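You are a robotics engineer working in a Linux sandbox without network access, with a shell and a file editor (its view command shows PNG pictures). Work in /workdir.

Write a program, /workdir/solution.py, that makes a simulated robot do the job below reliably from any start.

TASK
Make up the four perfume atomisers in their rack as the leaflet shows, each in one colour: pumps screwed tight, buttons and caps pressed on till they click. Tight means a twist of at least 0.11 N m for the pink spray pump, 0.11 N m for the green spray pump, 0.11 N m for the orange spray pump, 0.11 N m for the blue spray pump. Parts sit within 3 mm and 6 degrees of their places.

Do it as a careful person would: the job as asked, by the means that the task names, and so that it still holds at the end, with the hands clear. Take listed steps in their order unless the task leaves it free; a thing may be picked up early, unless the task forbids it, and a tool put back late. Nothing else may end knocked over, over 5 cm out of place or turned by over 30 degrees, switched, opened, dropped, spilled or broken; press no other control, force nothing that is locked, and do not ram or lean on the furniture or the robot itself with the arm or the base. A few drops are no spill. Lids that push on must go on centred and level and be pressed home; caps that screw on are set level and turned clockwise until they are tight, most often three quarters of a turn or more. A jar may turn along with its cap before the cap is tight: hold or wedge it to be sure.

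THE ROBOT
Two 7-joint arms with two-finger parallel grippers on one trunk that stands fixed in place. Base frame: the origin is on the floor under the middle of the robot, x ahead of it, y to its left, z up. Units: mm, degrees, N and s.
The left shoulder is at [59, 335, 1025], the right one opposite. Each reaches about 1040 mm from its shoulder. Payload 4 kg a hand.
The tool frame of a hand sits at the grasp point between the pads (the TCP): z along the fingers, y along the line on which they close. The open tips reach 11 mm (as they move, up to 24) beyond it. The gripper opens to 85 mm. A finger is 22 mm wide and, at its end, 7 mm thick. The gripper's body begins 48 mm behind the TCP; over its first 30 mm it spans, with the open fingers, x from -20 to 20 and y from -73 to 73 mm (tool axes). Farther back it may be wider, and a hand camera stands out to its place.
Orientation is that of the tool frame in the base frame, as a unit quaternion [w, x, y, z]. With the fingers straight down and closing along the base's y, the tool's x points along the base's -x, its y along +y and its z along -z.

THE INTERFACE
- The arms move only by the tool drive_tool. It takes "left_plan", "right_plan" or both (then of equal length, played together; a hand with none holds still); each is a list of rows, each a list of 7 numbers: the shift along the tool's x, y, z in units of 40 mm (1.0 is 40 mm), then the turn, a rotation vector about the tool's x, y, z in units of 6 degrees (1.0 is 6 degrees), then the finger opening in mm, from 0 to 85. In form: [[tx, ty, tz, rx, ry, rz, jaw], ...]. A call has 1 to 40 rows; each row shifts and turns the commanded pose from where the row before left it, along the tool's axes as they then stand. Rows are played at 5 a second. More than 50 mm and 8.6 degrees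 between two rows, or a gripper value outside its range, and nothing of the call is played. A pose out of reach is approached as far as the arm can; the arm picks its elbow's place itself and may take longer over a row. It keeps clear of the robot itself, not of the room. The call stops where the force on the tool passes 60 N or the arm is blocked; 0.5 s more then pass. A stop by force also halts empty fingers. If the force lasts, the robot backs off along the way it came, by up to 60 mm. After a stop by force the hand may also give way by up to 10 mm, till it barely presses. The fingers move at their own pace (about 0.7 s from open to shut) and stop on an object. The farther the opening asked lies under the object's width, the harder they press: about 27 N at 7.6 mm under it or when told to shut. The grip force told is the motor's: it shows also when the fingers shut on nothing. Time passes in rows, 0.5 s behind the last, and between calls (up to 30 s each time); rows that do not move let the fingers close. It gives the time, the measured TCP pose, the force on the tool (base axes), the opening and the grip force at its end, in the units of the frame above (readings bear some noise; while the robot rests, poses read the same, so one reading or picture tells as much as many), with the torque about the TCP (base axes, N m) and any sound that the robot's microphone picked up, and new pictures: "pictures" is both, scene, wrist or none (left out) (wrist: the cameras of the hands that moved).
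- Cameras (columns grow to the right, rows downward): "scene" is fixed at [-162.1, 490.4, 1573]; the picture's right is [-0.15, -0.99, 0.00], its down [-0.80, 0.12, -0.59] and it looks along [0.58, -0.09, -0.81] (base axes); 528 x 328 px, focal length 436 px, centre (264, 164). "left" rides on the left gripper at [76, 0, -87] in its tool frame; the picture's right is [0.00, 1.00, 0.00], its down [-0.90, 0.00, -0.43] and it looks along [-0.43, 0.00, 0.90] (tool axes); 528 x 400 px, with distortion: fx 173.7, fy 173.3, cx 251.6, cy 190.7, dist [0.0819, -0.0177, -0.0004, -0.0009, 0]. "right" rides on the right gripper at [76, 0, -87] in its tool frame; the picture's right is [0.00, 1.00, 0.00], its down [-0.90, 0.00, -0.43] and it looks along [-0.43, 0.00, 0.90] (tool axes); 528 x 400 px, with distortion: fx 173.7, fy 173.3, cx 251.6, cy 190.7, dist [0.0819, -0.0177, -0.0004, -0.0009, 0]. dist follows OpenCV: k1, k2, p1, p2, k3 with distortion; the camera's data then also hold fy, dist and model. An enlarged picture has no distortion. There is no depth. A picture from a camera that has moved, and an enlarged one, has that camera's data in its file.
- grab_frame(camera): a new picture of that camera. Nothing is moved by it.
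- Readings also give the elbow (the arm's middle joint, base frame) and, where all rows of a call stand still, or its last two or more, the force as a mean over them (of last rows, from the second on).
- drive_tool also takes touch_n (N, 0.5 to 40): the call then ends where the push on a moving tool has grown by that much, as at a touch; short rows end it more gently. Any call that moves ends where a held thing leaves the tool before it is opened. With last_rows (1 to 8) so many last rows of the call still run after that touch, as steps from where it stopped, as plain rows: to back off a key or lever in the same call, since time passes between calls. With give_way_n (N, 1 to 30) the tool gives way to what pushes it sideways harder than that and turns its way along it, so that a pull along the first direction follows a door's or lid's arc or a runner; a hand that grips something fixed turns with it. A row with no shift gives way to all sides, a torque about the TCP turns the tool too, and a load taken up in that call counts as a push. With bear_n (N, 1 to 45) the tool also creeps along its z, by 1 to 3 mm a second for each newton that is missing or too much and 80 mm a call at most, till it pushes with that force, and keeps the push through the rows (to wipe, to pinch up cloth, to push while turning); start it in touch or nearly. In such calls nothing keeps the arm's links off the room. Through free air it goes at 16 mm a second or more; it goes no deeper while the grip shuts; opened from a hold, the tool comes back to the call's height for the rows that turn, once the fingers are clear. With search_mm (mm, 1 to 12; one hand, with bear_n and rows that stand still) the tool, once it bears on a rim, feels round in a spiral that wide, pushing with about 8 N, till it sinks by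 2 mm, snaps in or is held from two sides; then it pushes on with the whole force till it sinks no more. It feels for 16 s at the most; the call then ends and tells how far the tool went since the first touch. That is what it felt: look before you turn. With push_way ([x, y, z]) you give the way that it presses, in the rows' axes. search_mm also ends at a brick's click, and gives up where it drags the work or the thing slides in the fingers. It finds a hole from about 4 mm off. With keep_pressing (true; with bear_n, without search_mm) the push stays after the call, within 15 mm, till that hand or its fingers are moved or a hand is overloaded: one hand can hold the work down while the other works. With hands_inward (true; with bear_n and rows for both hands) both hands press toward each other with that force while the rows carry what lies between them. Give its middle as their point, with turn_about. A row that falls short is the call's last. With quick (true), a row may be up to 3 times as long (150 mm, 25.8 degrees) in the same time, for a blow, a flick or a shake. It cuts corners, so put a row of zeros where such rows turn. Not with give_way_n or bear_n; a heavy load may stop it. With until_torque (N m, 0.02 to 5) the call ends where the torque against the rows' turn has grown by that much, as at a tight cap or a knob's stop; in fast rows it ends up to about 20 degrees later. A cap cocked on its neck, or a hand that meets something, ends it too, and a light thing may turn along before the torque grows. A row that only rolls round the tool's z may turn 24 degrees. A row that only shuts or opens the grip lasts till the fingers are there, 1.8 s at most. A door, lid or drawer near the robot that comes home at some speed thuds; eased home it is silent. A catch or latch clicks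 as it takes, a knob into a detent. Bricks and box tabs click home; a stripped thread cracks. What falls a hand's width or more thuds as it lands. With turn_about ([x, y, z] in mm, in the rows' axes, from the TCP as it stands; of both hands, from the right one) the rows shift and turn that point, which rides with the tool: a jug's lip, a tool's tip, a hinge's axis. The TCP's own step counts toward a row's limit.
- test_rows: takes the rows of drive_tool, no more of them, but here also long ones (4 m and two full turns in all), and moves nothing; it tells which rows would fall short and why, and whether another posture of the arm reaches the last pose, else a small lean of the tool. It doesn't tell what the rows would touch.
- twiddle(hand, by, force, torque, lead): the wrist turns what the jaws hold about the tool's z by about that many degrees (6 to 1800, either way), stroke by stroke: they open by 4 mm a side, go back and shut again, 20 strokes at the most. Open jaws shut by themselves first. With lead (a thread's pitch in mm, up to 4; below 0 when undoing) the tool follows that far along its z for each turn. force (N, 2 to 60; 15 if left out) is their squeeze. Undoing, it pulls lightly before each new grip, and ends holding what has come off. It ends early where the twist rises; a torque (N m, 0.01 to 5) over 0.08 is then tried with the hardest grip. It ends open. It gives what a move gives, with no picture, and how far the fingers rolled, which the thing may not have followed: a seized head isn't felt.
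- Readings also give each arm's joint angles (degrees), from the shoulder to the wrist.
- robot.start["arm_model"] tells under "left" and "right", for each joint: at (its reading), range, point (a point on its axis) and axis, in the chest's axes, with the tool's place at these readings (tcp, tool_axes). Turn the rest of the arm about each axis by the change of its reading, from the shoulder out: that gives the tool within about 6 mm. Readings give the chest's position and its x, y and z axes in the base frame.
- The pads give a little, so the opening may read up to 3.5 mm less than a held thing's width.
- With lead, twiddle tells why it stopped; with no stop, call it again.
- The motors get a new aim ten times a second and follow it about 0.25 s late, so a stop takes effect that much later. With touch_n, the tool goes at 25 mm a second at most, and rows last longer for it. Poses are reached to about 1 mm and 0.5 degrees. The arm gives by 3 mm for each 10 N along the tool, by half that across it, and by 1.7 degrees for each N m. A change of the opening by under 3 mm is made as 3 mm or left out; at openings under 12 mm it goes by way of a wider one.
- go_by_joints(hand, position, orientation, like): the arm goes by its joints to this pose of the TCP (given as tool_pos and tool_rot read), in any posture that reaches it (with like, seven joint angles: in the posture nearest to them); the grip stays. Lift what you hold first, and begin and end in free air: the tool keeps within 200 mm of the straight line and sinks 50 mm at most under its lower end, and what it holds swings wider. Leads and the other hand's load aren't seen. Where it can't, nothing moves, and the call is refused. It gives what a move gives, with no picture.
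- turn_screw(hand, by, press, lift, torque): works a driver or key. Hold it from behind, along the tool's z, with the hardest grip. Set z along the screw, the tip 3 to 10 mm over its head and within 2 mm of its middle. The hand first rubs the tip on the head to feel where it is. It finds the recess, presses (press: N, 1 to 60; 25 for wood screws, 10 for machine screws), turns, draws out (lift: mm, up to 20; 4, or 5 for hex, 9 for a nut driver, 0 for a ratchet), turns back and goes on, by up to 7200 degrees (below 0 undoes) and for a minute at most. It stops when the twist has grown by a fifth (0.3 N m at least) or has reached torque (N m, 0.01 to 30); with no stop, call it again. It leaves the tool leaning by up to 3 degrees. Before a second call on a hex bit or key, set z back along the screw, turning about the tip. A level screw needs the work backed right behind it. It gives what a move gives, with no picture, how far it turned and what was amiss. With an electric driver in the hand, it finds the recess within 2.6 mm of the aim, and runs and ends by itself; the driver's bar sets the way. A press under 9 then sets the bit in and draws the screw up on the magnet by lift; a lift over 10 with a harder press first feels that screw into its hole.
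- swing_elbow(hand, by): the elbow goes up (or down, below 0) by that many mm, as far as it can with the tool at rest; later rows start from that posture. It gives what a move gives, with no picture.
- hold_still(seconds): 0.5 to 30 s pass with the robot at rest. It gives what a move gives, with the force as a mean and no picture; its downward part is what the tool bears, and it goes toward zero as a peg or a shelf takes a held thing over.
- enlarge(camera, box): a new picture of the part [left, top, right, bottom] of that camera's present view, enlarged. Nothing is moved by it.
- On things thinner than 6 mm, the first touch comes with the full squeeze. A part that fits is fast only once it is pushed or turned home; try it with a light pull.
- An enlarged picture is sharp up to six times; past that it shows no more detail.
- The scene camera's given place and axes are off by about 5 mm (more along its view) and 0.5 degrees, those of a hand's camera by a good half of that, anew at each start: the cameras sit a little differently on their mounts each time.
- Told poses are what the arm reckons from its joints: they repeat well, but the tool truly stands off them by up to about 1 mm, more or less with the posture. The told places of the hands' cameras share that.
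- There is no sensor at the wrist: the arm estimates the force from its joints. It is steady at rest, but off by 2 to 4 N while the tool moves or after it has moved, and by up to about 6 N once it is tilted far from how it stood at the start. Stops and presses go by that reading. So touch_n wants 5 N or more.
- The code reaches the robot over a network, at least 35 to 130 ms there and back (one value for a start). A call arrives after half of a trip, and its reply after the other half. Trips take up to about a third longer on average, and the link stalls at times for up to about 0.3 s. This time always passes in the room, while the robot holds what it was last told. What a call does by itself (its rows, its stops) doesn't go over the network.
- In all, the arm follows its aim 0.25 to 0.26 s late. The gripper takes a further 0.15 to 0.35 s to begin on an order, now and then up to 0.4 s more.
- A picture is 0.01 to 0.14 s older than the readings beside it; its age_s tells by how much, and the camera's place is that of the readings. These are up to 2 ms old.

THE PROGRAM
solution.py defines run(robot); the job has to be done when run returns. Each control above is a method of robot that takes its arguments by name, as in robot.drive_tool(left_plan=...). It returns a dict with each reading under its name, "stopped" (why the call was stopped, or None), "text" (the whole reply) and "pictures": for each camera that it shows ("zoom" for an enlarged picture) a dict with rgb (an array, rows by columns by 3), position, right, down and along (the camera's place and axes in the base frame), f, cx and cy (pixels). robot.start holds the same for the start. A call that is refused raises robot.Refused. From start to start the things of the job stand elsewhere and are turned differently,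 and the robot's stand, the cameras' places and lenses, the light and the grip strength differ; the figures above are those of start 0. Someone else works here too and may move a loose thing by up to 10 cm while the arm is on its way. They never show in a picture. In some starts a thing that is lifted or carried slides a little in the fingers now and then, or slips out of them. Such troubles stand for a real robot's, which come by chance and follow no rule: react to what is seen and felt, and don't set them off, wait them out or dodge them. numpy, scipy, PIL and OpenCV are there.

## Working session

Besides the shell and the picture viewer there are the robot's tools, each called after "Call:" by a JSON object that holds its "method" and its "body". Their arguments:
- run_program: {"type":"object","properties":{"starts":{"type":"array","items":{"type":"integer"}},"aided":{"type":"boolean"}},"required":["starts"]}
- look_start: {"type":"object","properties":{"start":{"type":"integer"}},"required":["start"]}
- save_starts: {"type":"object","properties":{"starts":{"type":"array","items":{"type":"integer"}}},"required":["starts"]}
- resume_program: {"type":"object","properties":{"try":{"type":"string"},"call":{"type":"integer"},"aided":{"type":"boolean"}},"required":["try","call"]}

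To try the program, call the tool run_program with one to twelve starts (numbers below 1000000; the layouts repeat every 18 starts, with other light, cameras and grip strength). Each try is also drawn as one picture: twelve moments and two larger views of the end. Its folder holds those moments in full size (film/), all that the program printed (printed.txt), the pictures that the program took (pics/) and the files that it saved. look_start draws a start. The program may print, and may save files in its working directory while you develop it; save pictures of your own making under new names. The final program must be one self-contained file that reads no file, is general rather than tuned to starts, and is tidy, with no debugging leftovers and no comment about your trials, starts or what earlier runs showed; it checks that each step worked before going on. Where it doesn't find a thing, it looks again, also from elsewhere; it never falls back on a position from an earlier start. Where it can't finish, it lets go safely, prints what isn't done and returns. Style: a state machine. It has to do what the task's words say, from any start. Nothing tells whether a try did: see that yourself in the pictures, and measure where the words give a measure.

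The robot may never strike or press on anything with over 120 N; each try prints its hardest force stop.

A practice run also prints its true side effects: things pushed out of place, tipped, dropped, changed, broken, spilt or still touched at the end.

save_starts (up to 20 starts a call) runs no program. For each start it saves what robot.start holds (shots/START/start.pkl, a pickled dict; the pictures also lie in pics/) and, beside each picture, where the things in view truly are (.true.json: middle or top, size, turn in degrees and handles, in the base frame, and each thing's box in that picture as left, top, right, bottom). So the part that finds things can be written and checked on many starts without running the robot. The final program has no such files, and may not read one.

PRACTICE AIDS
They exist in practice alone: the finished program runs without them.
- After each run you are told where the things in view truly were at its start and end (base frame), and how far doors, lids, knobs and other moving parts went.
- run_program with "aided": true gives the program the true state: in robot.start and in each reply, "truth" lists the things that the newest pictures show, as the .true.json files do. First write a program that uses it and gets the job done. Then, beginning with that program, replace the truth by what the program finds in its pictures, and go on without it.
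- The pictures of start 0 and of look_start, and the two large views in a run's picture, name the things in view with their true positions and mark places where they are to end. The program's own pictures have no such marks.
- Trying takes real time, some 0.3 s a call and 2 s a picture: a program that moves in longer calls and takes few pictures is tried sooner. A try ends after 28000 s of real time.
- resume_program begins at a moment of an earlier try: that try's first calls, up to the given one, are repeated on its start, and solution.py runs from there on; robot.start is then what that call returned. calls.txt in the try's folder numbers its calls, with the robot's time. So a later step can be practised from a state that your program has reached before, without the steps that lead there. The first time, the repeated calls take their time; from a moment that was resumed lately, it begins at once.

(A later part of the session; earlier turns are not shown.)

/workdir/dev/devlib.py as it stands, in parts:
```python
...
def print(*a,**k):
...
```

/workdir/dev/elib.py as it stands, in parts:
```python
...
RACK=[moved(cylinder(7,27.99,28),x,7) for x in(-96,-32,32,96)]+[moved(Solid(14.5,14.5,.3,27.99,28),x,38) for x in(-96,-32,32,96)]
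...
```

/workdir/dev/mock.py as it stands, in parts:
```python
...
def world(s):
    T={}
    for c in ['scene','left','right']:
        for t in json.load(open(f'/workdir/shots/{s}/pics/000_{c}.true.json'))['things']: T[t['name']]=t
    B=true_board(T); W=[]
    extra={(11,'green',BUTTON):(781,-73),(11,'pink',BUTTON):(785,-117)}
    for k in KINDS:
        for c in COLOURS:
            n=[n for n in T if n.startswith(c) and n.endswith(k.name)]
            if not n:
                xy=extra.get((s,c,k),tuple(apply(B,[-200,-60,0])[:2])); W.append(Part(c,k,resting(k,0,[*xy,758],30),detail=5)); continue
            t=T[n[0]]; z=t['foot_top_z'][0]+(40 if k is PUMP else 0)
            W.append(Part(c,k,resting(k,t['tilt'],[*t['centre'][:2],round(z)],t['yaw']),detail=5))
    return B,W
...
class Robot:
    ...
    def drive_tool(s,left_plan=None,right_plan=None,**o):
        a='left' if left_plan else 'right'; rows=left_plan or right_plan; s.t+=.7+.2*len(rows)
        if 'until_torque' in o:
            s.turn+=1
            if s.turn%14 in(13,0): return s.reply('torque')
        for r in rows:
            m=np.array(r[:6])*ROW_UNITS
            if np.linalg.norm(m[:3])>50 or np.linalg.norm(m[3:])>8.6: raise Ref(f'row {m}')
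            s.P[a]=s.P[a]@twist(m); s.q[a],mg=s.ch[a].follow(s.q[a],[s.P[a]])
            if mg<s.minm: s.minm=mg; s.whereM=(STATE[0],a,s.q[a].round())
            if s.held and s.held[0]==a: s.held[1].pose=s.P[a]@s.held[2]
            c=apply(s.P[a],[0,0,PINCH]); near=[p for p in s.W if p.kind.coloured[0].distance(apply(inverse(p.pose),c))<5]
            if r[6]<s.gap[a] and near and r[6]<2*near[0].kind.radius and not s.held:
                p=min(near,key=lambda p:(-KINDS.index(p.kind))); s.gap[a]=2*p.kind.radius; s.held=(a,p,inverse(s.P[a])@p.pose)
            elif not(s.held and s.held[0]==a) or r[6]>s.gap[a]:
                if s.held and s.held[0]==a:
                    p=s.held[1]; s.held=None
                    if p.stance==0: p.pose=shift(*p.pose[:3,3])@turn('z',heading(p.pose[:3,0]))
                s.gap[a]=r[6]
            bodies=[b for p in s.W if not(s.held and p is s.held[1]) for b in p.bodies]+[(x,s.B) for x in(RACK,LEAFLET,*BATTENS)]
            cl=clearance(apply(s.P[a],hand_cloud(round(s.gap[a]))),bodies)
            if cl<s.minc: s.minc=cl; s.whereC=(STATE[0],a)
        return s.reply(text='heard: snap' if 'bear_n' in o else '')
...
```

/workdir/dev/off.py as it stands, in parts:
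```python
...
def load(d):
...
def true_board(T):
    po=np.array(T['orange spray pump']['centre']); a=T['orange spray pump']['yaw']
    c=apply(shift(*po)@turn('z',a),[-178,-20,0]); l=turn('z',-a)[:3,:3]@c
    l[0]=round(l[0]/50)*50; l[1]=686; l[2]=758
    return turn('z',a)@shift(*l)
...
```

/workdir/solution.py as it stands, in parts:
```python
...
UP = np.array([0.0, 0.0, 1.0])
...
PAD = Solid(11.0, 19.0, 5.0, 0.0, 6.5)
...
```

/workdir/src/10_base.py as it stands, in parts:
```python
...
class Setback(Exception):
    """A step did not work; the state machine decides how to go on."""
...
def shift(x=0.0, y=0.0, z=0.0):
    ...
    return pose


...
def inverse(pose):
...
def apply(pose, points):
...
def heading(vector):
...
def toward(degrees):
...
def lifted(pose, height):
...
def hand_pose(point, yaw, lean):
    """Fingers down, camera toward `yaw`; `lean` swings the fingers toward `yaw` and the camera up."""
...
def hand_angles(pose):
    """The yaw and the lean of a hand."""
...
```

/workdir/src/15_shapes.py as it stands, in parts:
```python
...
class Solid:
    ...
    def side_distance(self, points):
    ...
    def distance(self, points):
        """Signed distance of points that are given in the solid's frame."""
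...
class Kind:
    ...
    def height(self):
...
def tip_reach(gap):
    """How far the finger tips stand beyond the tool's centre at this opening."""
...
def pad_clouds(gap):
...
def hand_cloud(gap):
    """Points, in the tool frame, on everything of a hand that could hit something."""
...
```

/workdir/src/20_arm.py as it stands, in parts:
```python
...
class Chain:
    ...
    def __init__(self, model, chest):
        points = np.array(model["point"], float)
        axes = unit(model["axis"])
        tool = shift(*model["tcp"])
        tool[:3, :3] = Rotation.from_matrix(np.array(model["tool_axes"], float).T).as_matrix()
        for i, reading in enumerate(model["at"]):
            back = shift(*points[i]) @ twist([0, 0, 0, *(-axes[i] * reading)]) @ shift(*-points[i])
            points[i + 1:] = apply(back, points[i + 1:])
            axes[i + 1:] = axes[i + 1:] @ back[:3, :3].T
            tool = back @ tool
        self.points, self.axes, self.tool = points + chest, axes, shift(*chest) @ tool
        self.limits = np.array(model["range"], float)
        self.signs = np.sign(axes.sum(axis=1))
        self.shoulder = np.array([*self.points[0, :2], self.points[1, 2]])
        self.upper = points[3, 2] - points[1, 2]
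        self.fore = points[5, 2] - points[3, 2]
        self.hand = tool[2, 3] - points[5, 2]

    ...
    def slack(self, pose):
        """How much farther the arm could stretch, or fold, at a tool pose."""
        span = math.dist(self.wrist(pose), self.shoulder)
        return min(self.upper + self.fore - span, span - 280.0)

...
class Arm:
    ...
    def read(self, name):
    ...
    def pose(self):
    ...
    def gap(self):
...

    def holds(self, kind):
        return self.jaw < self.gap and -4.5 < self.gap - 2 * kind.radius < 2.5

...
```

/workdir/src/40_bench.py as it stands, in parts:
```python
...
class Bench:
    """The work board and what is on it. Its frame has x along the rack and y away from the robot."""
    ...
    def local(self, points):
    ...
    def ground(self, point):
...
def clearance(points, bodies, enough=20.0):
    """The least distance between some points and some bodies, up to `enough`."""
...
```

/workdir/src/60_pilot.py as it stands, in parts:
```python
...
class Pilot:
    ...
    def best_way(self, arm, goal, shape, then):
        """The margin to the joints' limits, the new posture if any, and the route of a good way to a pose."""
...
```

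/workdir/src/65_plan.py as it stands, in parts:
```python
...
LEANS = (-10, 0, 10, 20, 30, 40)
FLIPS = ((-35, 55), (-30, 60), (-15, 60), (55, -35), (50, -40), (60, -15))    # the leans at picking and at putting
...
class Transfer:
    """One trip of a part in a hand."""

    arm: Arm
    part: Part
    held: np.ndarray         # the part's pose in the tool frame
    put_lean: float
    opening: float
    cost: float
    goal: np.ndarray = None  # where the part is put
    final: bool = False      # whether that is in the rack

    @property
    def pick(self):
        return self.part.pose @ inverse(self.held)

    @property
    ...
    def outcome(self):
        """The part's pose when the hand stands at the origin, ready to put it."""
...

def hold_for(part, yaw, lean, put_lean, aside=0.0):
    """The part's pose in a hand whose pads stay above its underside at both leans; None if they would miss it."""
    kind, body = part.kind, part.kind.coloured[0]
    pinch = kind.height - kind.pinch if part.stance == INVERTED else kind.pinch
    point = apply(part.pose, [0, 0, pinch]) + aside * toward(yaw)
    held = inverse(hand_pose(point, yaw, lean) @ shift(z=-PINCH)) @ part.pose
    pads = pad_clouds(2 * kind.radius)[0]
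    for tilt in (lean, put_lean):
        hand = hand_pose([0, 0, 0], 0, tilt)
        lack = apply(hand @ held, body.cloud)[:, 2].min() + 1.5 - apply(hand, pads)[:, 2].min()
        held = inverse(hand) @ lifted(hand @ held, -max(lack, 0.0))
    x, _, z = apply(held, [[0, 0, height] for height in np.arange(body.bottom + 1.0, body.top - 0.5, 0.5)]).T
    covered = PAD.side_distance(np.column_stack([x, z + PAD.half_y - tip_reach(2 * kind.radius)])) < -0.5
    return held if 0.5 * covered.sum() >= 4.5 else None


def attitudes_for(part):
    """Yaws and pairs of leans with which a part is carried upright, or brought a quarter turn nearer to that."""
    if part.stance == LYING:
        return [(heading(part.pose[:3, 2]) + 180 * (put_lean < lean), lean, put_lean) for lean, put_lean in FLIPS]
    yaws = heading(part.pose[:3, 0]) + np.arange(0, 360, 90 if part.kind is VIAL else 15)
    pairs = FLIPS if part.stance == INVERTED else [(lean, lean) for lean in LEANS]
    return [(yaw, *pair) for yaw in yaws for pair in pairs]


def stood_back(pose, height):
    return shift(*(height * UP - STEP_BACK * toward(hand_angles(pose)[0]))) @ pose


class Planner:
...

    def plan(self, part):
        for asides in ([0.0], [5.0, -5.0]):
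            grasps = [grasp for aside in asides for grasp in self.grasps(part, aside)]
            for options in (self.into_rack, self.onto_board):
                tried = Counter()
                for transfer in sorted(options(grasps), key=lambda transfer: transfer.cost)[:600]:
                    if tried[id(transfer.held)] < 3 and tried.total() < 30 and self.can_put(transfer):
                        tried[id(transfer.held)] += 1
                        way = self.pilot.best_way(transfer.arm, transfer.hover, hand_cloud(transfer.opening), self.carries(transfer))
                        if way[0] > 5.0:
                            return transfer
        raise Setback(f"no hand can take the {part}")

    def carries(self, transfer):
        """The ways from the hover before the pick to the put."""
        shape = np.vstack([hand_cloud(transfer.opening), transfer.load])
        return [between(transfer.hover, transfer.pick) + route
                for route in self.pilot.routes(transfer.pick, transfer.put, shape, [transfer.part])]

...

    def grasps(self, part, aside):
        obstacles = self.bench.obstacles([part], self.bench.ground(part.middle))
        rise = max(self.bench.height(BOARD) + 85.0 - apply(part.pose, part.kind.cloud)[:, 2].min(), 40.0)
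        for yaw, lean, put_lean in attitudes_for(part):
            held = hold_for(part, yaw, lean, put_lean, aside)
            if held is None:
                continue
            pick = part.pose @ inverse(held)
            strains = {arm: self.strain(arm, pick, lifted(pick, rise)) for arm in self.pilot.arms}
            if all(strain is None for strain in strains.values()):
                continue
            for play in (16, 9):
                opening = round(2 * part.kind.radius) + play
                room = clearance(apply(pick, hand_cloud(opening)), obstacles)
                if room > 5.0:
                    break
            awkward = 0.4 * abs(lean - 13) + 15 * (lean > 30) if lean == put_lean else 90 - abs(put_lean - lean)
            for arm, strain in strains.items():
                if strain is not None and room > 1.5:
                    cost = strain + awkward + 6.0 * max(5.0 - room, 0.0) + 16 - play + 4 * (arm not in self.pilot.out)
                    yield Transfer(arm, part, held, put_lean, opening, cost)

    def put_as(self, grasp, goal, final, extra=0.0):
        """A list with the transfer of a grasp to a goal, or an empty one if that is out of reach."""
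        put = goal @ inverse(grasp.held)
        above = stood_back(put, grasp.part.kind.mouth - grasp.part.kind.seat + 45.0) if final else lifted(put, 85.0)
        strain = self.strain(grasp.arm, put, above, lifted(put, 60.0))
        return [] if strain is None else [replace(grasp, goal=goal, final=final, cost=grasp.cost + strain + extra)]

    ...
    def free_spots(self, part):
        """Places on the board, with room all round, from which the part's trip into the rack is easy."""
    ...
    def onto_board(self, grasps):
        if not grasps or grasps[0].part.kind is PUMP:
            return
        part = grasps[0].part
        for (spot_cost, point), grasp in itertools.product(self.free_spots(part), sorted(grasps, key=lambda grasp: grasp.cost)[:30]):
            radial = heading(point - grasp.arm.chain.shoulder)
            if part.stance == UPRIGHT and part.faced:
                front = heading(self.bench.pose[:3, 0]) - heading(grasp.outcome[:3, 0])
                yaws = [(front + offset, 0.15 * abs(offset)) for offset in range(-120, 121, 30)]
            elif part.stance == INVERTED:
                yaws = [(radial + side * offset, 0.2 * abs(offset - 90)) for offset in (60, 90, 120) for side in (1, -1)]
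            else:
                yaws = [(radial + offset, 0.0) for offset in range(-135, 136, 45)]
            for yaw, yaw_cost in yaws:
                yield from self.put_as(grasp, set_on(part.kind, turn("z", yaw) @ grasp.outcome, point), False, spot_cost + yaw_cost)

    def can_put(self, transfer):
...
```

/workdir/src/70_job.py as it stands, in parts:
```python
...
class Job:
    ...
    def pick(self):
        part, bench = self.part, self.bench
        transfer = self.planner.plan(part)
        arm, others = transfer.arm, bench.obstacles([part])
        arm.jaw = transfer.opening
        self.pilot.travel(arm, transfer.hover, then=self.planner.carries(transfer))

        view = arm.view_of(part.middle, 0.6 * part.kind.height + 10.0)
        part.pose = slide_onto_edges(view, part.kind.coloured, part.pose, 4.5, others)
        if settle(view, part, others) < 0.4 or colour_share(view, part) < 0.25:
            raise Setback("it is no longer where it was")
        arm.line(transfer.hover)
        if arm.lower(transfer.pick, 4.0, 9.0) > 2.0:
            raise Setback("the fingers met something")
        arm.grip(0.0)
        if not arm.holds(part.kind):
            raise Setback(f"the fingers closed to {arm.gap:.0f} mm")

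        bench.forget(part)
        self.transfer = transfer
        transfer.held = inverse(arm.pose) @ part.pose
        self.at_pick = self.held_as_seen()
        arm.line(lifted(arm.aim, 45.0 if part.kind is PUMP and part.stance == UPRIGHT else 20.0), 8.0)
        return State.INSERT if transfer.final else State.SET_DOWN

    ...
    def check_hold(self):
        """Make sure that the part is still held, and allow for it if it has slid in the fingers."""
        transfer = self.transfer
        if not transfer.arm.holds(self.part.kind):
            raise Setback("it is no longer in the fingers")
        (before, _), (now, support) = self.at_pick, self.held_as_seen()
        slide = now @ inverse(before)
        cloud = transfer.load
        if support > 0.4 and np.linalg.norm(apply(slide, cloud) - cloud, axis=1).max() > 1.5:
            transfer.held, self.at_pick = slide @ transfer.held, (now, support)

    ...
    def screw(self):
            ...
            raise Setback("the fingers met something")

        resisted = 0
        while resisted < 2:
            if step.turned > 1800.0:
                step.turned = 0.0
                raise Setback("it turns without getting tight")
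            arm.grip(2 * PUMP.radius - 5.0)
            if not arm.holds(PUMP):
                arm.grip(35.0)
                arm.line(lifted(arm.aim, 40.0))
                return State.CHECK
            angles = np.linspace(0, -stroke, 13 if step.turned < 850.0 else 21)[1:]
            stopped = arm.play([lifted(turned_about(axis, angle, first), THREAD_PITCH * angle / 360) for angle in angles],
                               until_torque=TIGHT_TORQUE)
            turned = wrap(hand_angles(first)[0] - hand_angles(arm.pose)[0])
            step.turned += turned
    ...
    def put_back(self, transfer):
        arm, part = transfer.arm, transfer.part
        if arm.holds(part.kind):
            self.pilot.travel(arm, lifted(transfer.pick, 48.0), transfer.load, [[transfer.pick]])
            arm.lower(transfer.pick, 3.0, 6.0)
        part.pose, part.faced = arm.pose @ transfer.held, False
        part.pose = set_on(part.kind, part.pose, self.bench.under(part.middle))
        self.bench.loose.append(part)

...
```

```bash
cd /workdir; python3 - <<'EOF'
p='/workdir/src/20_arm.py'; s=open(p).read()
s=s.replace('''        self.limits = np.array(model["range"], float)
''','''        self.limits = np.array(model["range"], float)
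        self.limits[3, 1] += 6.0    # the elbow's bend follows from the pose, so it needs no room for doubt
''')
s=s.replace("span - 280.0","span - 275.0")
open(p,'w').write(s)
p='/workdir/src/65_plan.py'; s=open(p).read()
a=s.index('def attitudes_for'); b=s.index('def stood_back')
s=s[:a]+'''def attitudes_for(part):
    """Yaws and pairs of leans with which a part is carried as it is, or brought a quarter turn nearer to upright."""
    level = [(lean, lean) for lean in LEANS]
    if part.stance == LYING:
        top = heading(part.pose[:3, 2])
        return ([(top + 180 * (put_lean < lean), lean, put_lean) for lean, put_lean in FLIPS]
                + [(yaw, *pair) for yaw in (top, top + 180) for pair in level])
    yaws = heading(part.pose[:3, 0]) + np.arange(0, 360, 90 if part.kind is VIAL else 15)
    return [(yaw, *pair) for yaw in yaws for pair in level + list(FLIPS) * (part.stance == INVERTED)]


'''+s[b:]
s=s.replace('''            awkward = 0.4 * abs(lean - 13) + 15 * (lean > 30) if lean == put_lean else 90 - abs(put_lean - lean)
''','''            if lean == put_lean:
                awkward = 0.4 * abs(lean - 13) + 15 * (lean > 30) + 100 * (part.stance != UPRIGHT)
            else:
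                awkward = 90 - abs(put_lean - lean)
''')
s=s.replace("            elif part.stance == INVERTED:\n                yaws","            elif abs(grasp.outcome[2, 2]) < 0.5:\n                yaws")
s=s.replace('''        for (spot_cost, point), grasp in itertools.product(self.free_spots(part), sorted(grasps, key=lambda grasp: grasp.cost)[:30]):
''','''        grasps = sorted(grasps, key=lambda grasp: grasp.cost)
        grasps = grasps[:24] + grasps[24::8]
        for (spot_cost, point), grasp in itertools.product(self.free_spots(part), grasps):
''')
s=s.replace("key=lambda transfer: transfer.cost)[:600]:","key=lambda transfer: transfer.cost):")
open(p,'w').write(s)
EOF
V=1 python3 dev/mock.py 3 8 9 17| grep -v "True" | uniq -c; cat > dev/t3.py <<'EOF'
import sys
sys.argv=sys.argv[:1]
__name__='x'
exec(open('/workdir/dev/mock.py').read())
for n in range(18):
    B,W=world(n); b=Bench(B)
    for p in W:
        if p.kind is PUMP: continue
        c=clearance(apply(p.pose,p.kind.cloud),[x for o in W if o is not p for x in o.bodies]+[(x,B) for x in(RACK,STAND,*BATTENS)]+([(BOARD,B)] if b.ground(p.middle) is TABLE else []),50)
        if c<20 or p.stance: print(n,p,p.stance,b.local(p.middle).round(),round(c,1))
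EOF
python3 dev/t3.py
```

```text
      1    pick green vial 9 cpu0.4 ('left', False, array([44., 10.]), array([95., 10.]), 44, 107, array([ 153., -106.,   14.]))
      1    pick green vial 21 cpu0.4 ('left', False, array([ 95., -30.]), array([105.,  60.]), 44, 7, array([-282.,  110.,    0.]))
      1    pick orange vial 10 cpu0.3 ('left', False, array([67.,  0.]), array([5., 0.]), 44, 8, array([130., -86.,   0.]))
      8 orange button, PICK: no hand can take the orange button
      1    pick pink cap 8 cpu0.9 ('left', False, array([-5., 50.]), array([144., -40.]), 41, 3, array([-230.,   42.,   12.]))
      1    pick pink cap 10 cpu0.4 ('left', False, array([-36.,  10.]), array([141.,  10.]), 41, 108, array([-182.,  111.,   12.]))
      1    pick pink cap 10 cpu0.5 ('left', False, array([-39.,  50.]), array([ 61., -40.]), 41, 5, array([-260.,    1.,    0.]))
      1 Not done: the orange button; no hand can take the orange button.
      1 Not done: the orange cap; it was not begun.
      1 3 t 1211 cpu 31 margin 9.4 ('set_down pink cap', 'left', array([-46.,  61.,  39.,  60., -23., 108.,  19.])) clear 1.1 ('pick green cap', 'left') {'pic': 174, 'survey': 1, 'set_down': 6, 'swing': 3, 'recover': 8}
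      1 {'find_rack': 15, 'survey': 12, 'choose': 0, 'seek': 113, 'face': 43, 'pick': 206, 'insert': 162, 'check': 40, 'set_down': 69, 'screw': 497, 'press': 27, 'recover': 23, 'finish': 3}
      1    pick orange vial 9 cpu0.2 ('left', False, array([-19.,  20.]), array([210.,  20.]), 44, 18, array([ -43., -130.,    0.]))
      1    pick orange button 10 cpu0.3 ('left', False, array([ 98., -15.]), array([-39.,  60.]), 29, 19, array([  21., -131.,    1.]))
      1    pick blue button 8 cpu0.4 ('left', False, array([-37.,  20.]), array([60., 20.]), 29, 9, array([  22., -130.,    0.]))
      1    pick green cap 9 cpu0.7 ('right', False, array([21., 50.]), array([118., -40.]), 41, 5, array([  10., -136.,   12.]))
      1    pick green cap 10 cpu0.5 ('right', False, array([-62., -35.]), array([-17.,  55.]), 41, 6, array([  22., -130.,    0.]))
      1 All four atomisers are made up.
      1 8 t 1224 cpu 15 margin 9.9 ('set_down green cap', 'right', array([  61.,   55.,   10.,  112.,   96.,   44., -165.])) clear 2.0 ('screw blue pump', 'right') {'pic': 176, 'survey': 1, 'set_down': 5, 'swing': 1}
      1 {'find_rack': 16, 'survey': 18, 'choose': 0, 'seek': 99, 'face': 63, 'pick': 194, 'insert': 172, 'check': 64, 'set_down': 55, 'screw': 504, 'press': 36, 'finish': 4}
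      8 orange button, PICK: no hand can take the orange button
      1 Not done: the orange button; no hand can take the orange button.
      1 Not done: the orange cap; it was not begun.
      1 9 t 1029 cpu 11 margin 10.1 ('pick pink vial', 'left', array([-44.,  15., -17., 141., -20.,  13.,  57.])) clear 2.0 ('screw green pump', 'left') {'pic': 151, 'survey': 1, 'swing': 1, 'recover': 8}
      1 {'find_rack': 16, 'survey': 12, 'choose': 0, 'seek': 78, 'face': 50, 'pick': 119, 'insert': 160, 'check': 43, 'screw': 496, 'press': 27, 'recover': 23, 'finish': 4}
      1    pick blue vial 17 cpu0.3 ('left', False, array([-41.,  30.]), array([13., 30.]), 44, 122, array([-126., -146.,   14.]))
      1    pick blue vial 8 cpu1.0 ('right', False, array([ 13., -15.]), array([-39.,  60.]), 44, 20, array([-108.,  -94.,    3.]))
      1 All four atomisers are made up.
      1 17 t 1097 cpu 16 margin 11.9 ('seek orange cap', 'right', array([-100.,   25.,  -72.,  139.,   41.,   26.,   -4.])) clear 2.0 ('screw green pump', 'right') {'pic': 153, 'survey': 1, 'set_down': 2}
      1 {'find_rack': 16, 'survey': 12, 'choose': 0, 'seek': 72, 'face': 46, 'pick': 158, 'insert': 182, 'check': 55, 'set_down': 20, 'screw': 496, 'press': 36, 'finish': 3}
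0 green button 0 [ 16. -29.   6.] 5.8
0 blue cap 180 [416.  90.  -4.] 38.4
3 green vial 90 [-419.  167.   -4.] 40.4
3 orange vial 0 [-84. -12.  30.] -2.0
3 green button 0 [-166.   16.    6.] 15.3
3 orange button 0 [-122.   20.    6.] -11.0
3 pink cap 180 [420. -39.  -4.] 42.5
3 green cap 0 [ 21. -19.  14.] -0.8
4 pink vial 0 [27. 97. 30.] 3.3
4 orange button 0 [-378.  -92.  -12.] 6.7
4 blue button 0 [ 59. -43.   6.] 19.7
6 green vial 0 [-171.   -6.   30.] 15.9
7 green vial 0 [-181.  -76.   30.] 5.5
7 orange vial 0 [-102.  104.   30.] 17.9
7 pink button 0 [-200.  -60.    6.] 3.8
8 orange button 90 [-409.    0.  -13.] 37.8
8 green cap 180 [421.  73.  -4.] 43.6
8 blue cap 0 [ 40. -48.  14.] 18.6
9 orange button 90 [-372.   98.  -13.] 0.2
10 green button 0 [ 42. 102.   6.] 18.4
10 orange button 0 [-11. -41.   6.] 17.8
10 pink cap 0 [-11. 105.  14.] 15.1
11 orange vial 90 [-433.  -44.   -4.] 35.7
11 pink button 0 [67. 99.  6.] 15.7
11 green button 0 [23. 95.  6.] 11.7
12 pink vial 90 [-428. -130.   -4.] 32.1
12 pink cap 0 [-35. -40.  14.] 10.6
13 orange vial 0 [  5. -41.  30.] 5.2
13 pink button 0 [112. -32.   6.] 18.1
13 blue button 0 [-377.  -55.  -12.] 5.7
13 pink cap 0 [379.  68.  -4.] 1.6
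14 pink button 0 [ 23. -35.   6.] 11.7
14 green button 0 [-378.  -26.  -12.] 6.7
15 orange vial 0 [ 84. -43.  30.] 10.7
15 orange cap 180 [413. -76.  -4.] 35.6
17 blue vial 90 [-423. -113.   -4.] 42.4
```

```bash
cd /workdir; sed -i 's/l\[0\]=round(l\[0\]\/50)\*50; l\[1\]=686; l\[2\]=758/l[0]=round(l[0]\/50)*50; l[1]=686+round((l[1]-686)\/50)*50; l[2]=758/' dev/off.py dev/devlib.py; python3 dev/t3.py | grep -E "^(3|6|9|10|17|13) "; python3 - <<'EOF'
import json
for s in (9,3):
  for c in ['scene','left','right']:
    for t in json.load(open(f'/workdir/shots/{s}/pics/000_{c}.true.json'))['things']:
        if 'orange spray' in t['name'] or 'board' in t['name'] or 'rack' in t['name']: print(s,c,t)
from PIL import Image
a=Image.open('/workdir/shots/9/pics/000_left.png');b=Image.open('/workdir/shots/9/pics/000_scene.png')
M=Image.new('RGB',(1056,400));M.paste(a,(0,0));M.paste(b,(528,0));M.resize((1584,600),Image.LANCZOS).save('/workdir/dev/a.png')
EOF
```

```text
3 green vial 90 [-419.  117.   -4.] 39.6
3 orange button 0 [-122.  -30.    6.] 15.8
3 pink cap 180 [420. -89.  -4.] 42.5
6 green vial 0 [-171.   -6.   30.] 15.9
9 orange button 90 [-372.   98.  -13.] 0.2
10 green button 0 [ 42. 102.   6.] 18.4
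10 orange button 0 [-11. -41.   6.] 17.8
10 pink cap 0 [-11. 105.  14.] 15.1
13 orange vial 0 [  5. -41.  30.] 5.2
13 pink button 0 [112. -32.   6.] 18.1
13 blue button 0 [-377.  -55.  -12.] 5.7
13 pink cap 0 [379.  68.  -4.] 1.6
17 blue vial 90 [-423. -113.   -4.] 42.4
9 scene {'name': 'orange spray pump', 'centre': [661.0, 338.0, 798.0], 'size': [25.0, 25.0, 71.0], 'yaw': -45.0, 'tilt': 0, 'foot_top_z': [763.0, 834.0], 'box': [317, 179, 326, 189]}
9 scene {'name': 'orange spray button', 'centre': [327.0, 782.0, 746.0], 'size': [13.0, 13.0, 11.0], 'yaw': 48.0, 'tilt': 90, 'foot_top_z': [739.0, 754.0]}
9 left {'name': 'orange spray pump', 'centre': [661.0, 338.0, 798.0], 'size': [25.0, 25.0, 71.0], 'yaw': -45.0, 'tilt': 0, 'foot_top_z': [763.0, 834.0], 'box': [158, 224, 169, 235]}
9 left {'name': 'orange spray button', 'centre': [327.0, 782.0, 746.0], 'size': [13.0, 13.0, 11.0], 'yaw': 48.0, 'tilt': 90, 'foot_top_z': [739.0, 754.0], 'box': [358, 72, 365, 80]}
9 right {'name': 'orange spray pump', 'centre': [661.0, 338.0, 798.0], 'size': [25.0, 25.0, 71.0], 'yaw': -45.0, 'tilt': 0, 'foot_top_z': [763.0, 834.0], 'box': [378, 267, 392, 277]}
9 right {'name': 'orange spray button', 'centre': [327.0, 782.0, 746.0], 'size': [13.0, 13.0, 11.0], 'yaw': 48.0, 'tilt': 90, 'foot_top_z': [739.0, 754.0]}
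3 scene {'name': 'orange spray pump', 'centre': [625.0, 444.0, 798.0], 'size': [25.0, 25.0, 71.0], 'yaw': -45.0, 'tilt': 0, 'foot_top_z': [763.0, 834.0], 'box': [316, 201, 325, 209]}
3 scene {'name': 'orange spray button', 'centre': [378.0, 621.0, 763.0], 'size': [13.0, 13.0, 11.0], 'yaw': 127.0, 'tilt': 0, 'foot_top_z': [758.0, 769.0]}
3 left {'name': 'orange spray pump', 'centre': [625.0, 444.0, 798.0], 'size': [25.0, 25.0, 71.0], 'yaw': -45.0, 'tilt': 0, 'foot_top_z': [763.0, 834.0], 'box': [210, 239, 221, 251]}
3 left {'name': 'orange spray button', 'centre': [378.0, 621.0, 763.0], 'size': [13.0, 13.0, 11.0], 'yaw': 127.0, 'tilt': 0, 'foot_top_z': [758.0, 769.0], 'box': [279, 149, 285, 156]}
3 right {'name': 'orange spray pump', 'centre': [625.0, 444.0, 798.0], 'size': [25.0, 25.0, 71.0], 'yaw': -45.0, 'tilt': 0, 'foot_top_z': [763.0, 834.0], 'box': [408, 256, 428, 272]}
3 right {'name': 'orange spray button', 'centre': [378.0, 621.0, 763.0], 'size': [13.0, 13.0, 11.0], 'yaw': 127.0, 'tilt': 0, 'foot_top_z': [758.0, 769.0]}
```

View /workdir/dev/a.png

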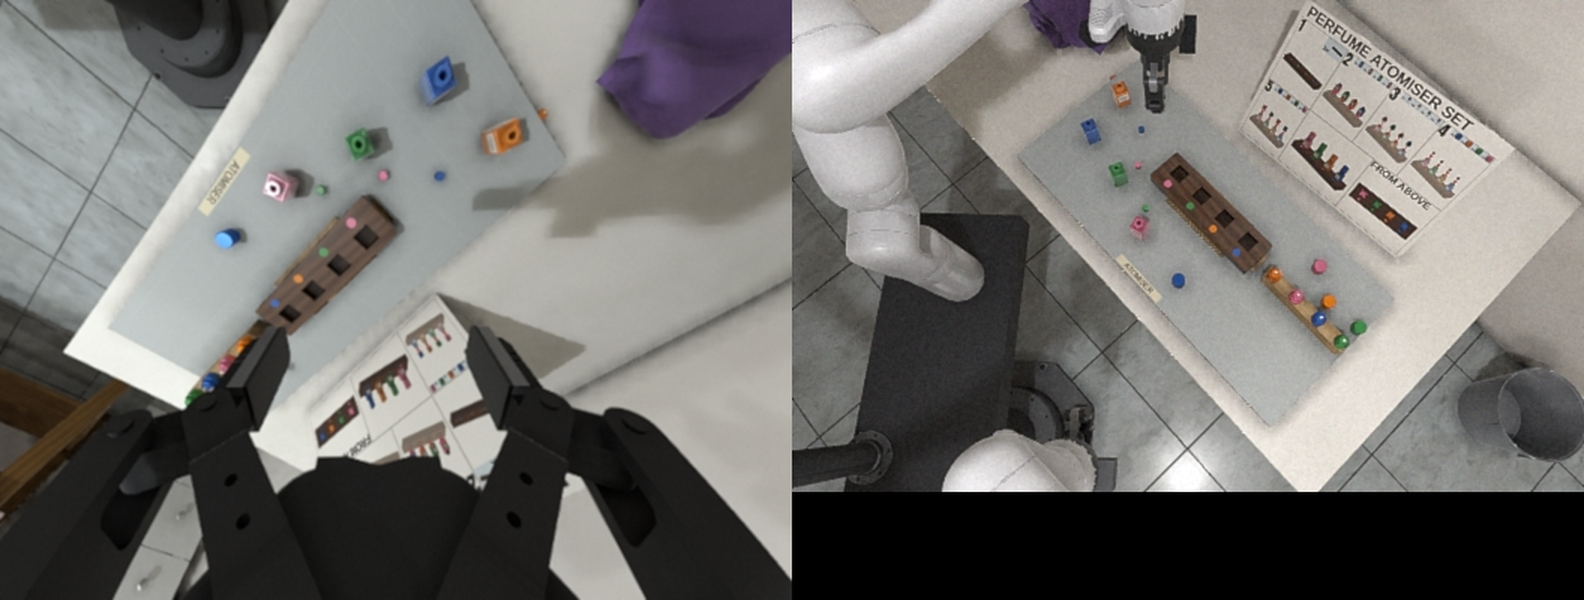

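```bash
cd /workdir; python3 - <<'EOF'
p='/workdir/src/65_plan.py'; s=open(p).read()
a=s.index('def hold_for'); b=s.index('def stood_back')
s=s[:a]+'''def by_its_ends(part, yaw):
    return abs(part.pose[:3, 2] @ toward(yaw + 90.0)) > 0.7


def width_of(part, yaw):
    return part.kind.height if by_its_ends(part, yaw) else 2 * part.kind.radius


def hold_for(part, yaw, lean, put_lean, aside=0.0):
    """The part's pose in a hand whose pads stay above its underside at both leans; None if they would miss it."""
    kind, body, width = part.kind, part.kind.coloured[0], width_of(part, yaw)
    if by_its_ends(part, yaw):
        point = part.middle
        contact = point + np.arange(1.0 - kind.radius, kind.radius - 0.5, 0.5)[:, None] * toward(yaw)
    else:
        point = apply(part.pose, [0, 0, kind.height - kind.pinch if part.stance == INVERTED else kind.pinch])
        contact = apply(part.pose, np.arange(body.bottom + 1.0, body.top - 0.5, 0.5)[:, None] * UP)
    held = inverse(hand_pose(point + aside * toward(yaw), yaw, lean) @ shift(z=-PINCH)) @ part.pose
    for tilt in (lean, put_lean):
        hand = hand_pose([0, 0, 0], 0, tilt)
        lack = apply(hand @ held, body.cloud)[:, 2].min() + 1.5 - apply(hand, pad_clouds(width)[0])[:, 2].min()
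        held = inverse(hand) @ lifted(hand @ held, -max(lack, 0.0))
    x, _, z = apply(held @ inverse(part.pose), contact).T
    covered = PAD.side_distance(np.column_stack([x, z + PAD.half_y - tip_reach(width)])) < -0.5
    return held if 0.5 * covered.sum() >= 4.5 else None


def attitudes_for(part):
    """Yaws and pairs of leans with which a part is carried as it is, or brought a quarter turn nearer to upright."""
    level = [(lean, lean) for lean in LEANS]
    if part.stance == LYING:
        top = heading(part.pose[:3, 2])
        yaws = top + np.arange(0, 360, 90 if part.kind in (BUTTON, CAP) else 180)
        return ([(top + 180 * (put_lean < lean), lean, put_lean) for lean, put_lean in FLIPS]
                + [(yaw, *pair) for yaw in yaws for pair in level])
    yaws = heading(part.pose[:3, 0]) + np.arange(0, 360, 90 if part.kind is VIAL else 15)
    return [(yaw, *pair) for yaw in yaws for pair in level + list(FLIPS) * (part.stance == INVERTED)]


'''+s[b:]
a=s.index('    def plan('); b=s.index('    def carries(')
s=s[:a]+'''    def plan(self, part, room):
        """The best trip for a part, with about this much room round the fingers where that can be had."""
        grasps = list(self.grasps(part, room))
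        for options in (self.into_rack, self.onto_board):
            tried = Counter()
            for transfer in sorted(options(grasps), key=lambda transfer: transfer.cost):
                if tried[id(transfer.held)] < 3 and tried.total() < 30 and self.can_put(transfer):
                    tried[id(transfer.held)] += 1
                    shape, carries = hand_cloud(transfer.opening), self.carries(transfer)
                    if self.pilot.best_way(transfer.arm, transfer.hover, shape, carries)[0] > 5.0:
                        return transfer
        raise Setback("no hand can take it")

'''+s[b:]
a=s.index('    def grasps('); b=s.index('    def put_as(')
s=s[:a]+'''    def grasps(self, part, room):
        obstacles = self.bench.obstacles([part], self.bench.ground(part.middle))
        rise = max(self.bench.height(BOARD) + 85.0 - apply(part.pose, part.kind.cloud)[:, 2].min(), 40.0)
        for yaw, lean, put_lean in attitudes_for(part):
            pinch = hand_pose(part.middle, yaw, lean) @ shift(z=-PINCH)
            if max(arm.chain.slack(pinch) for arm in self.pilot.arms) < 0.0:
                continue
            cost, held, opening = self.fingering(part, (yaw, lean, put_lean), obstacles, room)
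            if held is None:
                continue
            if lean == put_lean:
                cost += 0.4 * abs(lean - 13) + 15 * (lean > 30) + 100 * (part.stance != UPRIGHT)
            else:
                cost += 90 - abs(put_lean - lean)
            pick = part.pose @ inverse(held)
            for arm in self.pilot.arms:
                strain = self.strain(arm, pick, lifted(pick, rise))
                if strain is not None:
                    yield Transfer(arm, part, held, put_lean, width_of(part, yaw), opening,
                                   cost + strain + 4 * (arm not in self.pilot.out))

    @staticmethod
    def fingering(part, attitude, obstacles, room):
        """The cost, hold and opening with which the fingers best get round a part; the hold is None if they can't."""
        best = math.inf, None, None
        for aside in (0, 5, -5, 8, -8):
            held = hold_for(part, *attitude, aside) if best[0] > 2 * abs(aside) else None
            for play in () if held is None else (16, 9):
                opening = round(width_of(part, attitude[0])) + play
                free = clearance(apply(part.pose @ inverse(held), hand_cloud(opening)), obstacles)
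                cost = 2 * abs(aside) + 16 - play + 6.0 * max(room - free, 0.0)
                if free > 1.0 and cost < best[0]:
                    best = cost, held, opening
                if free > room:
                    break
        return best

'''+s[b:]
s=s.replace("    opening: float\n","    width: float             # of the part between the pads\n    opening: float\n")
s=s.replace('''                yaws = [(radial + side * offset, 0.2''','''                radial -= heading(grasp.outcome[:3, 2])
                yaws = [(radial + side * offset, 0.2''')
open(p,'w').write(s)
p='/workdir/src/20_arm.py'; s=open(p).read()
s=s.replace('''    def holds(self, kind):
        return self.jaw < self.gap and -4.5 < self.gap - 2 * kind.radius < 2.5''','''    def holds(self, width):
        return self.jaw < self.gap and -4.0 < self.gap - width < 2.5''')
open(p,'w').write(s)
p='/workdir/src/70_job.py'; s=open(p).read()
s=s.replace("self.planner.plan(part)","self.planner.plan(part, 5.0 + 2.0 * self.step.setbacks)")
s=s.replace("if not arm.holds(part.kind):","if not arm.holds(transfer.width):").replace("transfer.arm.holds(self.part.kind)","transfer.arm.holds(transfer.width)").replace("arm.holds(PUMP)","arm.holds(2 * PUMP.radius)").replace("if arm.holds(part.kind):","if arm.holds(transfer.width):")
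open(p,'w').write(s)
p='/workdir/dev/mock.py'; s=open(p).read()
s=s.replace("s.gap[a]=2*p.kind.radius;","s.gap[a]=width_of(p,hand_angles(s.P[a])[0]);").replace("near=[p for p in s.W if p.kind.coloured[0].distance(apply(inverse(p.pose),c))<5]","near=[p for p in s.W if p.kind.coloured[0].distance(apply(inverse(p.pose),c))<8]")
s=s.replace("(7,'x'","(7,'x'").replace("tuple(apply(B,[-200,-60,0])[:2])","tuple(apply(B,[-240,-20,0])[:2])")
open(p,'w').write(s)
EOF
cat > dev/mockall.sh <<'EOF'
cd /workdir; (python3 dev/mock.py 0 1 2 3 4 5 6 7 8 > /tmp/m1.txt 2>&1 &  python3 dev/mock.py 9 10 11 12 13 14 15 16 17 > /tmp/m2.txt 2>&1; wait); cat /tmp/m1.txt /tmp/m2.txt | uniq -c | grep -v "All four" | sed 's/array([^)]*)//'
EOF
OMP_NUM_THREADS=1 bash dev/mockall.sh;  V=1 python3 dev/mock.py 3 9 13| grep -v "True" | uniq -c
```

```text
      1 0 t 1103 cpu 20 margin 9.3 ('face green vial', 'left', ) clear 2.0 ('screw green pump', 'left') {'pic': 150, 'survey': 1, 'swing': 2, 'set_down': 2}
      1 1 t 1138 cpu 13 margin 15.7 ('face blue button', 'right', ) clear 1.5 ('screw pink pump', 'right') {'pic': 156, 'swing': 2, 'survey': 1, 'set_down': 1}
      1 2 t 1115 cpu 12 margin 21.0 ('face pink button', 'right', ) clear 2.0 ('screw pink pump', 'left') {'pic': 156, 'swing': 1, 'survey': 1, 'set_down': 1}
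      1 3 t 1178 cpu 20 margin 9.5 ('face pink button', 'left', ) clear 2.0 ('screw blue pump', 'left') {'pic': 166, 'survey': 1, 'set_down': 4, 'swing': 3}
      1 4 t 1125 cpu 15 margin 10.4 ('pick blue button', 'left', ) clear 1.5 ('screw orange pump', 'right') {'pic': 153, 'survey': 1, 'set_down': 1}
      1 5 t 1135 cpu 15 margin 17.0 ('face green button', 'left', ) clear 1.5 ('screw green pump', 'right') {'pic': 165, 'survey': 1, 'set_down': 2}
      1 6 t 1098 cpu 20 margin 9.6 ('seek pink vial', 'right', ) clear 2.0 ('screw blue pump', 'right') {'pic': 150, 'survey': 1, 'swing': 3, 'set_down': 1}
      1 7 t 1078 cpu 12 margin 17.8 ('face pink button', 'left', ) clear 1.6 ('screw blue pump', 'right') {'pic': 147, 'survey': 1}
      1 8 t 1236 cpu 20 margin 10.0 ('set_down green cap', 'right', ) clear 2.0 ('screw blue pump', 'right') {'pic': 179, 'survey': 1, 'set_down': 5, 'swing': 1}
      1 9 t 1090 cpu 17 margin 10.1 ('pick pink vial', 'left', ) clear 2.0 ('screw green pump', 'left') {'pic': 154, 'survey': 1, 'swing': 1, 'set_down': 2}
      1 10 t 1056 cpu 24 margin 11.3 ('seek pink vial', 'right', ) clear 2.0 ('screw blue pump', 'right') {'pic': 146, 'survey': 1}
      1 11 t 1213 cpu 20 margin 11.7 ('face pink button', 'right', ) clear 1.1 ('pick green button', 'right') {'pic': 172, 'survey': 1, 'set_down': 3, 'swing': 2}
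      1 12 t 1110 cpu 15 margin 4.6 ('pick blue vial', 'right', ) clear 1.5 ('screw pink pump', 'right') {'pic': 159, 'survey': 1, 'set_down': 2, 'swing': 1}
      1 13 t 1117 cpu 15 margin 18.4 ('face blue button', 'left', ) clear 1.5 ('screw blue pump', 'right') {'pic': 150, 'survey': 1}
      1 14 t 1128 cpu 16 margin 20.0 ('face green button', 'left', ) clear 1.5 ('screw pink pump', 'right') {'pic': 161, 'survey': 1, 'set_down': 1}
      1 15 t 1166 cpu 13 margin 11.8 ('face pink button', 'left', ) clear 1.6 ('screw green pump', 'right') {'pic': 164, 'survey': 1, 'set_down': 3, 'swing': 2}
      1 16 t 1097 cpu 15 margin 18.2 ('pick orange button', 'right', ) clear 1.5 ('screw pink pump', 'right') {'pic': 152, 'survey': 1, 'set_down': 1}
      1 17 t 1129 cpu 23 margin 11.3 ('seek orange cap', 'right', ) clear 2.0 ('screw green pump', 'right') {'pic': 161, 'survey': 1, 'set_down': 3}
      1    pick green vial 9 cpu0.3 ('left', False, array([44., 10.]), array([101.,  10.]), 44, 107, array([ 133., -103.,   14.]))
      1    pick green vial 10 cpu0.4 ('left', False, array([101., -30.]), array([-34.,  60.]), 44, 6, array([108., -86.,   0.]))
      1    pick pink cap 24 cpu1.0 ('left', False, array([-5., 50.]), array([142., -40.]), 41, 3, array([-208.,  -44.,   12.]))
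      1    pick pink cap 11 cpu0.6 ('left', False, array([-38., -30.]), array([ 9., 60.]), 41, 6, array([-217.,   45.,    0.]))
      1 All four atomisers are made up.
      1 3 t 1177 cpu 20 margin 9.4 ('face green button', 'left', array([-15.,  26.,  30., 142., -18.,  -0., -23.])) clear 2.0 ('screw blue pump', 'left') {'pic': 167, 'survey': 1, 'set_down': 4, 'swing': 2}
      1 {'find_rack': 15, 'survey': 12, 'choose': 0, 'seek': 89, 'face': 58, 'pick': 192, 'insert': 180, 'check': 49, 'set_down': 46, 'screw': 496, 'press': 36, 'finish': 3}
      1    pick orange button 10 cpu0.8 ('left', False, array([-42.,  10.]), array([-5., 10.]), 27, 145, array([155., -91.,   6.]))
      1    pick orange button 9 cpu0.5 ('left', False, array([ 85., -15.]), array([-50.,  60.]), 29, 21, array([150., -86.,   1.]))
      1 All four atomisers are made up.
      1 9 t 1090 cpu 16 margin 10.1 ('pick pink vial', 'left', array([-44.,  15., -17., 141., -20.,  13.,  57.])) clear 2.0 ('screw green pump', 'left') {'pic': 154, 'survey': 1, 'swing': 1, 'set_down': 2}
      1 {'find_rack': 16, 'survey': 12, 'choose': 0, 'seek': 67, 'face': 56, 'pick': 154, 'insert': 177, 'check': 49, 'screw': 496, 'press': 36, 'set_down': 23, 'finish': 4}
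      1 All four atomisers are made up.
      1 13 t 1117 cpu 15 margin 18.4 ('face blue button', 'left', array([ 27.,  39.,  32., 133.,   4., -11., -44.])) clear 1.5 ('screw blue pump', 'right') {'pic': 150, 'survey': 1}
      1 {'find_rack': 16, 'survey': 15, 'choose': 0, 'seek': 83, 'face': 48, 'pick': 150, 'insert': 192, 'check': 53, 'screw': 519, 'press': 36, 'finish': 4}
```

```bash
cd /workdir; ls; ls src dev runs; wc -l src/*; cat dev/build.sh; cat dev/devlib.py
```

```text
__pycache__
dev
old
pics
runs
shots
solution.py
src
start0
dev:
a.png
b.png
ba.pkl
ba.py
build.sh
devlib.py
dims.py
e1.py
e2.py
e3.py
e4.py
e5.py
e6.py
elib.py
fing.py
hand.py
kin0.py
kin1.py
m0.png
m1.png
m2.png
mock.py
mockall.sh
mont.py
off.py
p1.py
p2.py
p3.py
p4.py
plib.py
rect.py
showlog.py
t1.py
t2.py
t3.py
tab.py

runs:
002_start12
003_start7
004_start7
005_start0
005_start10
005_start17
005_start3
005_start6
005_start9
006_start2
007_start0
007_start12
007_start8
008_start0
009_start15
009_start2
010_start11
010_start16
010_start2
011_start11
011_start2
012_start2
013_start16
013_start2
014_start8
014_start9

src:
10_base.py
15_shapes.py
20_arm.py
30_view.py
35_fit.py
40_bench.py
50_find.py
60_pilot.py
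65_plan.py
70_job.py
  120 src/10_base.py
  181 src/15_shapes.py
  226 src/20_arm.py
  139 src/30_view.py
   97 src/35_fit.py
   89 src/40_bench.py
  208 src/50_find.py
  131 src/60_pilot.py
  241 src/65_plan.py
  442 src/70_job.py
 1874 total
#!/bin/bash
cd /workdir; if [ -n "$1" ]; then cat src/*.py dev/devlib.py "$@" > solution.py; else cat src/*.py > solution.py; fi; python3 -m py_compile solution.py

# ======== dev only
import builtins, pickle, time, traceback
np.set_printoptions(precision=2, suppress=True, linewidth=200)
LOG=[]; DEV={'tag':'','truth':None,'n':0}
def print(*a,**k):
    with open('out.txt','a') as f: builtins.print(*a,**k,file=f)
def tag(t): DEV['tag']=t
_call=Arm.call
def _devcall(self,control,**a):
    t0=time.time()
    r=_call(self,control,**a); DEV['n']+=1
    if r.get('truth'): DEV['truth']=r['truth']
    if control=='enlarge':
        p=dict(r['pictures']['zoom']); p['jpg']=cv2.imencode('.png',p.pop('rgb'))[1] if DEV.get('keep') else None
        LOG.append(dict(pic=p,n=DEV['n'],tag=DEV['tag'],side=self.side,tool=self.pose,gap=self.gap,err=self.camera_error.copy(),truth=r.get('truth'),joints=self.joints))
        print(f"  #{DEV['n']} pic{len(LOG)} {DEV['tag']}")
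    else:
        e=inverse(self.aim)@self.pose
        opt={k:v for k,v in a.items() if not k.endswith('_plan') and k not in('position','orientation','like','hand')}
        n=len(a.get(self.side+'_plan',[]))
        lines=[l for l in r['text'].splitlines() if not l.startswith(('left_','right_','chest','t:','left joints','right joints'))]
        print(f"  #{DEV['n']} {control[:5]} {self.side[0]} n{n} t={r.get('t')} p",self.pose[:3,3],'e',self.pose[:3,3]-self.aim[:3,3],'F',self.force,'T',np.array(self.read('ft_torque')),'g',self.gap,self.read('grasp_force'),'q',self.joints.round().astype(int),opt or '',lines or '')
    return r
Arm.call=_devcall
def dump(): pickle.dump(LOG,open('log.pkl','wb'))
def truth_of(robot):
    return {t['name']:t for t in robot.start.get('truth',[])}
def true_board(T):
    po=np.array(T['orange spray pump']['centre']); a=T['orange spray pump']['yaw']
    c=apply(shift(*po)@turn('z',a),[-178,-20,0]); l=turn('z',-a)[:3,:3]@c
    l[0]=round(l[0]/50)*50; l[1]=686+round((l[1]-686)/50)*50; l[2]=758
    return turn('z',a)@shift(*l)
```

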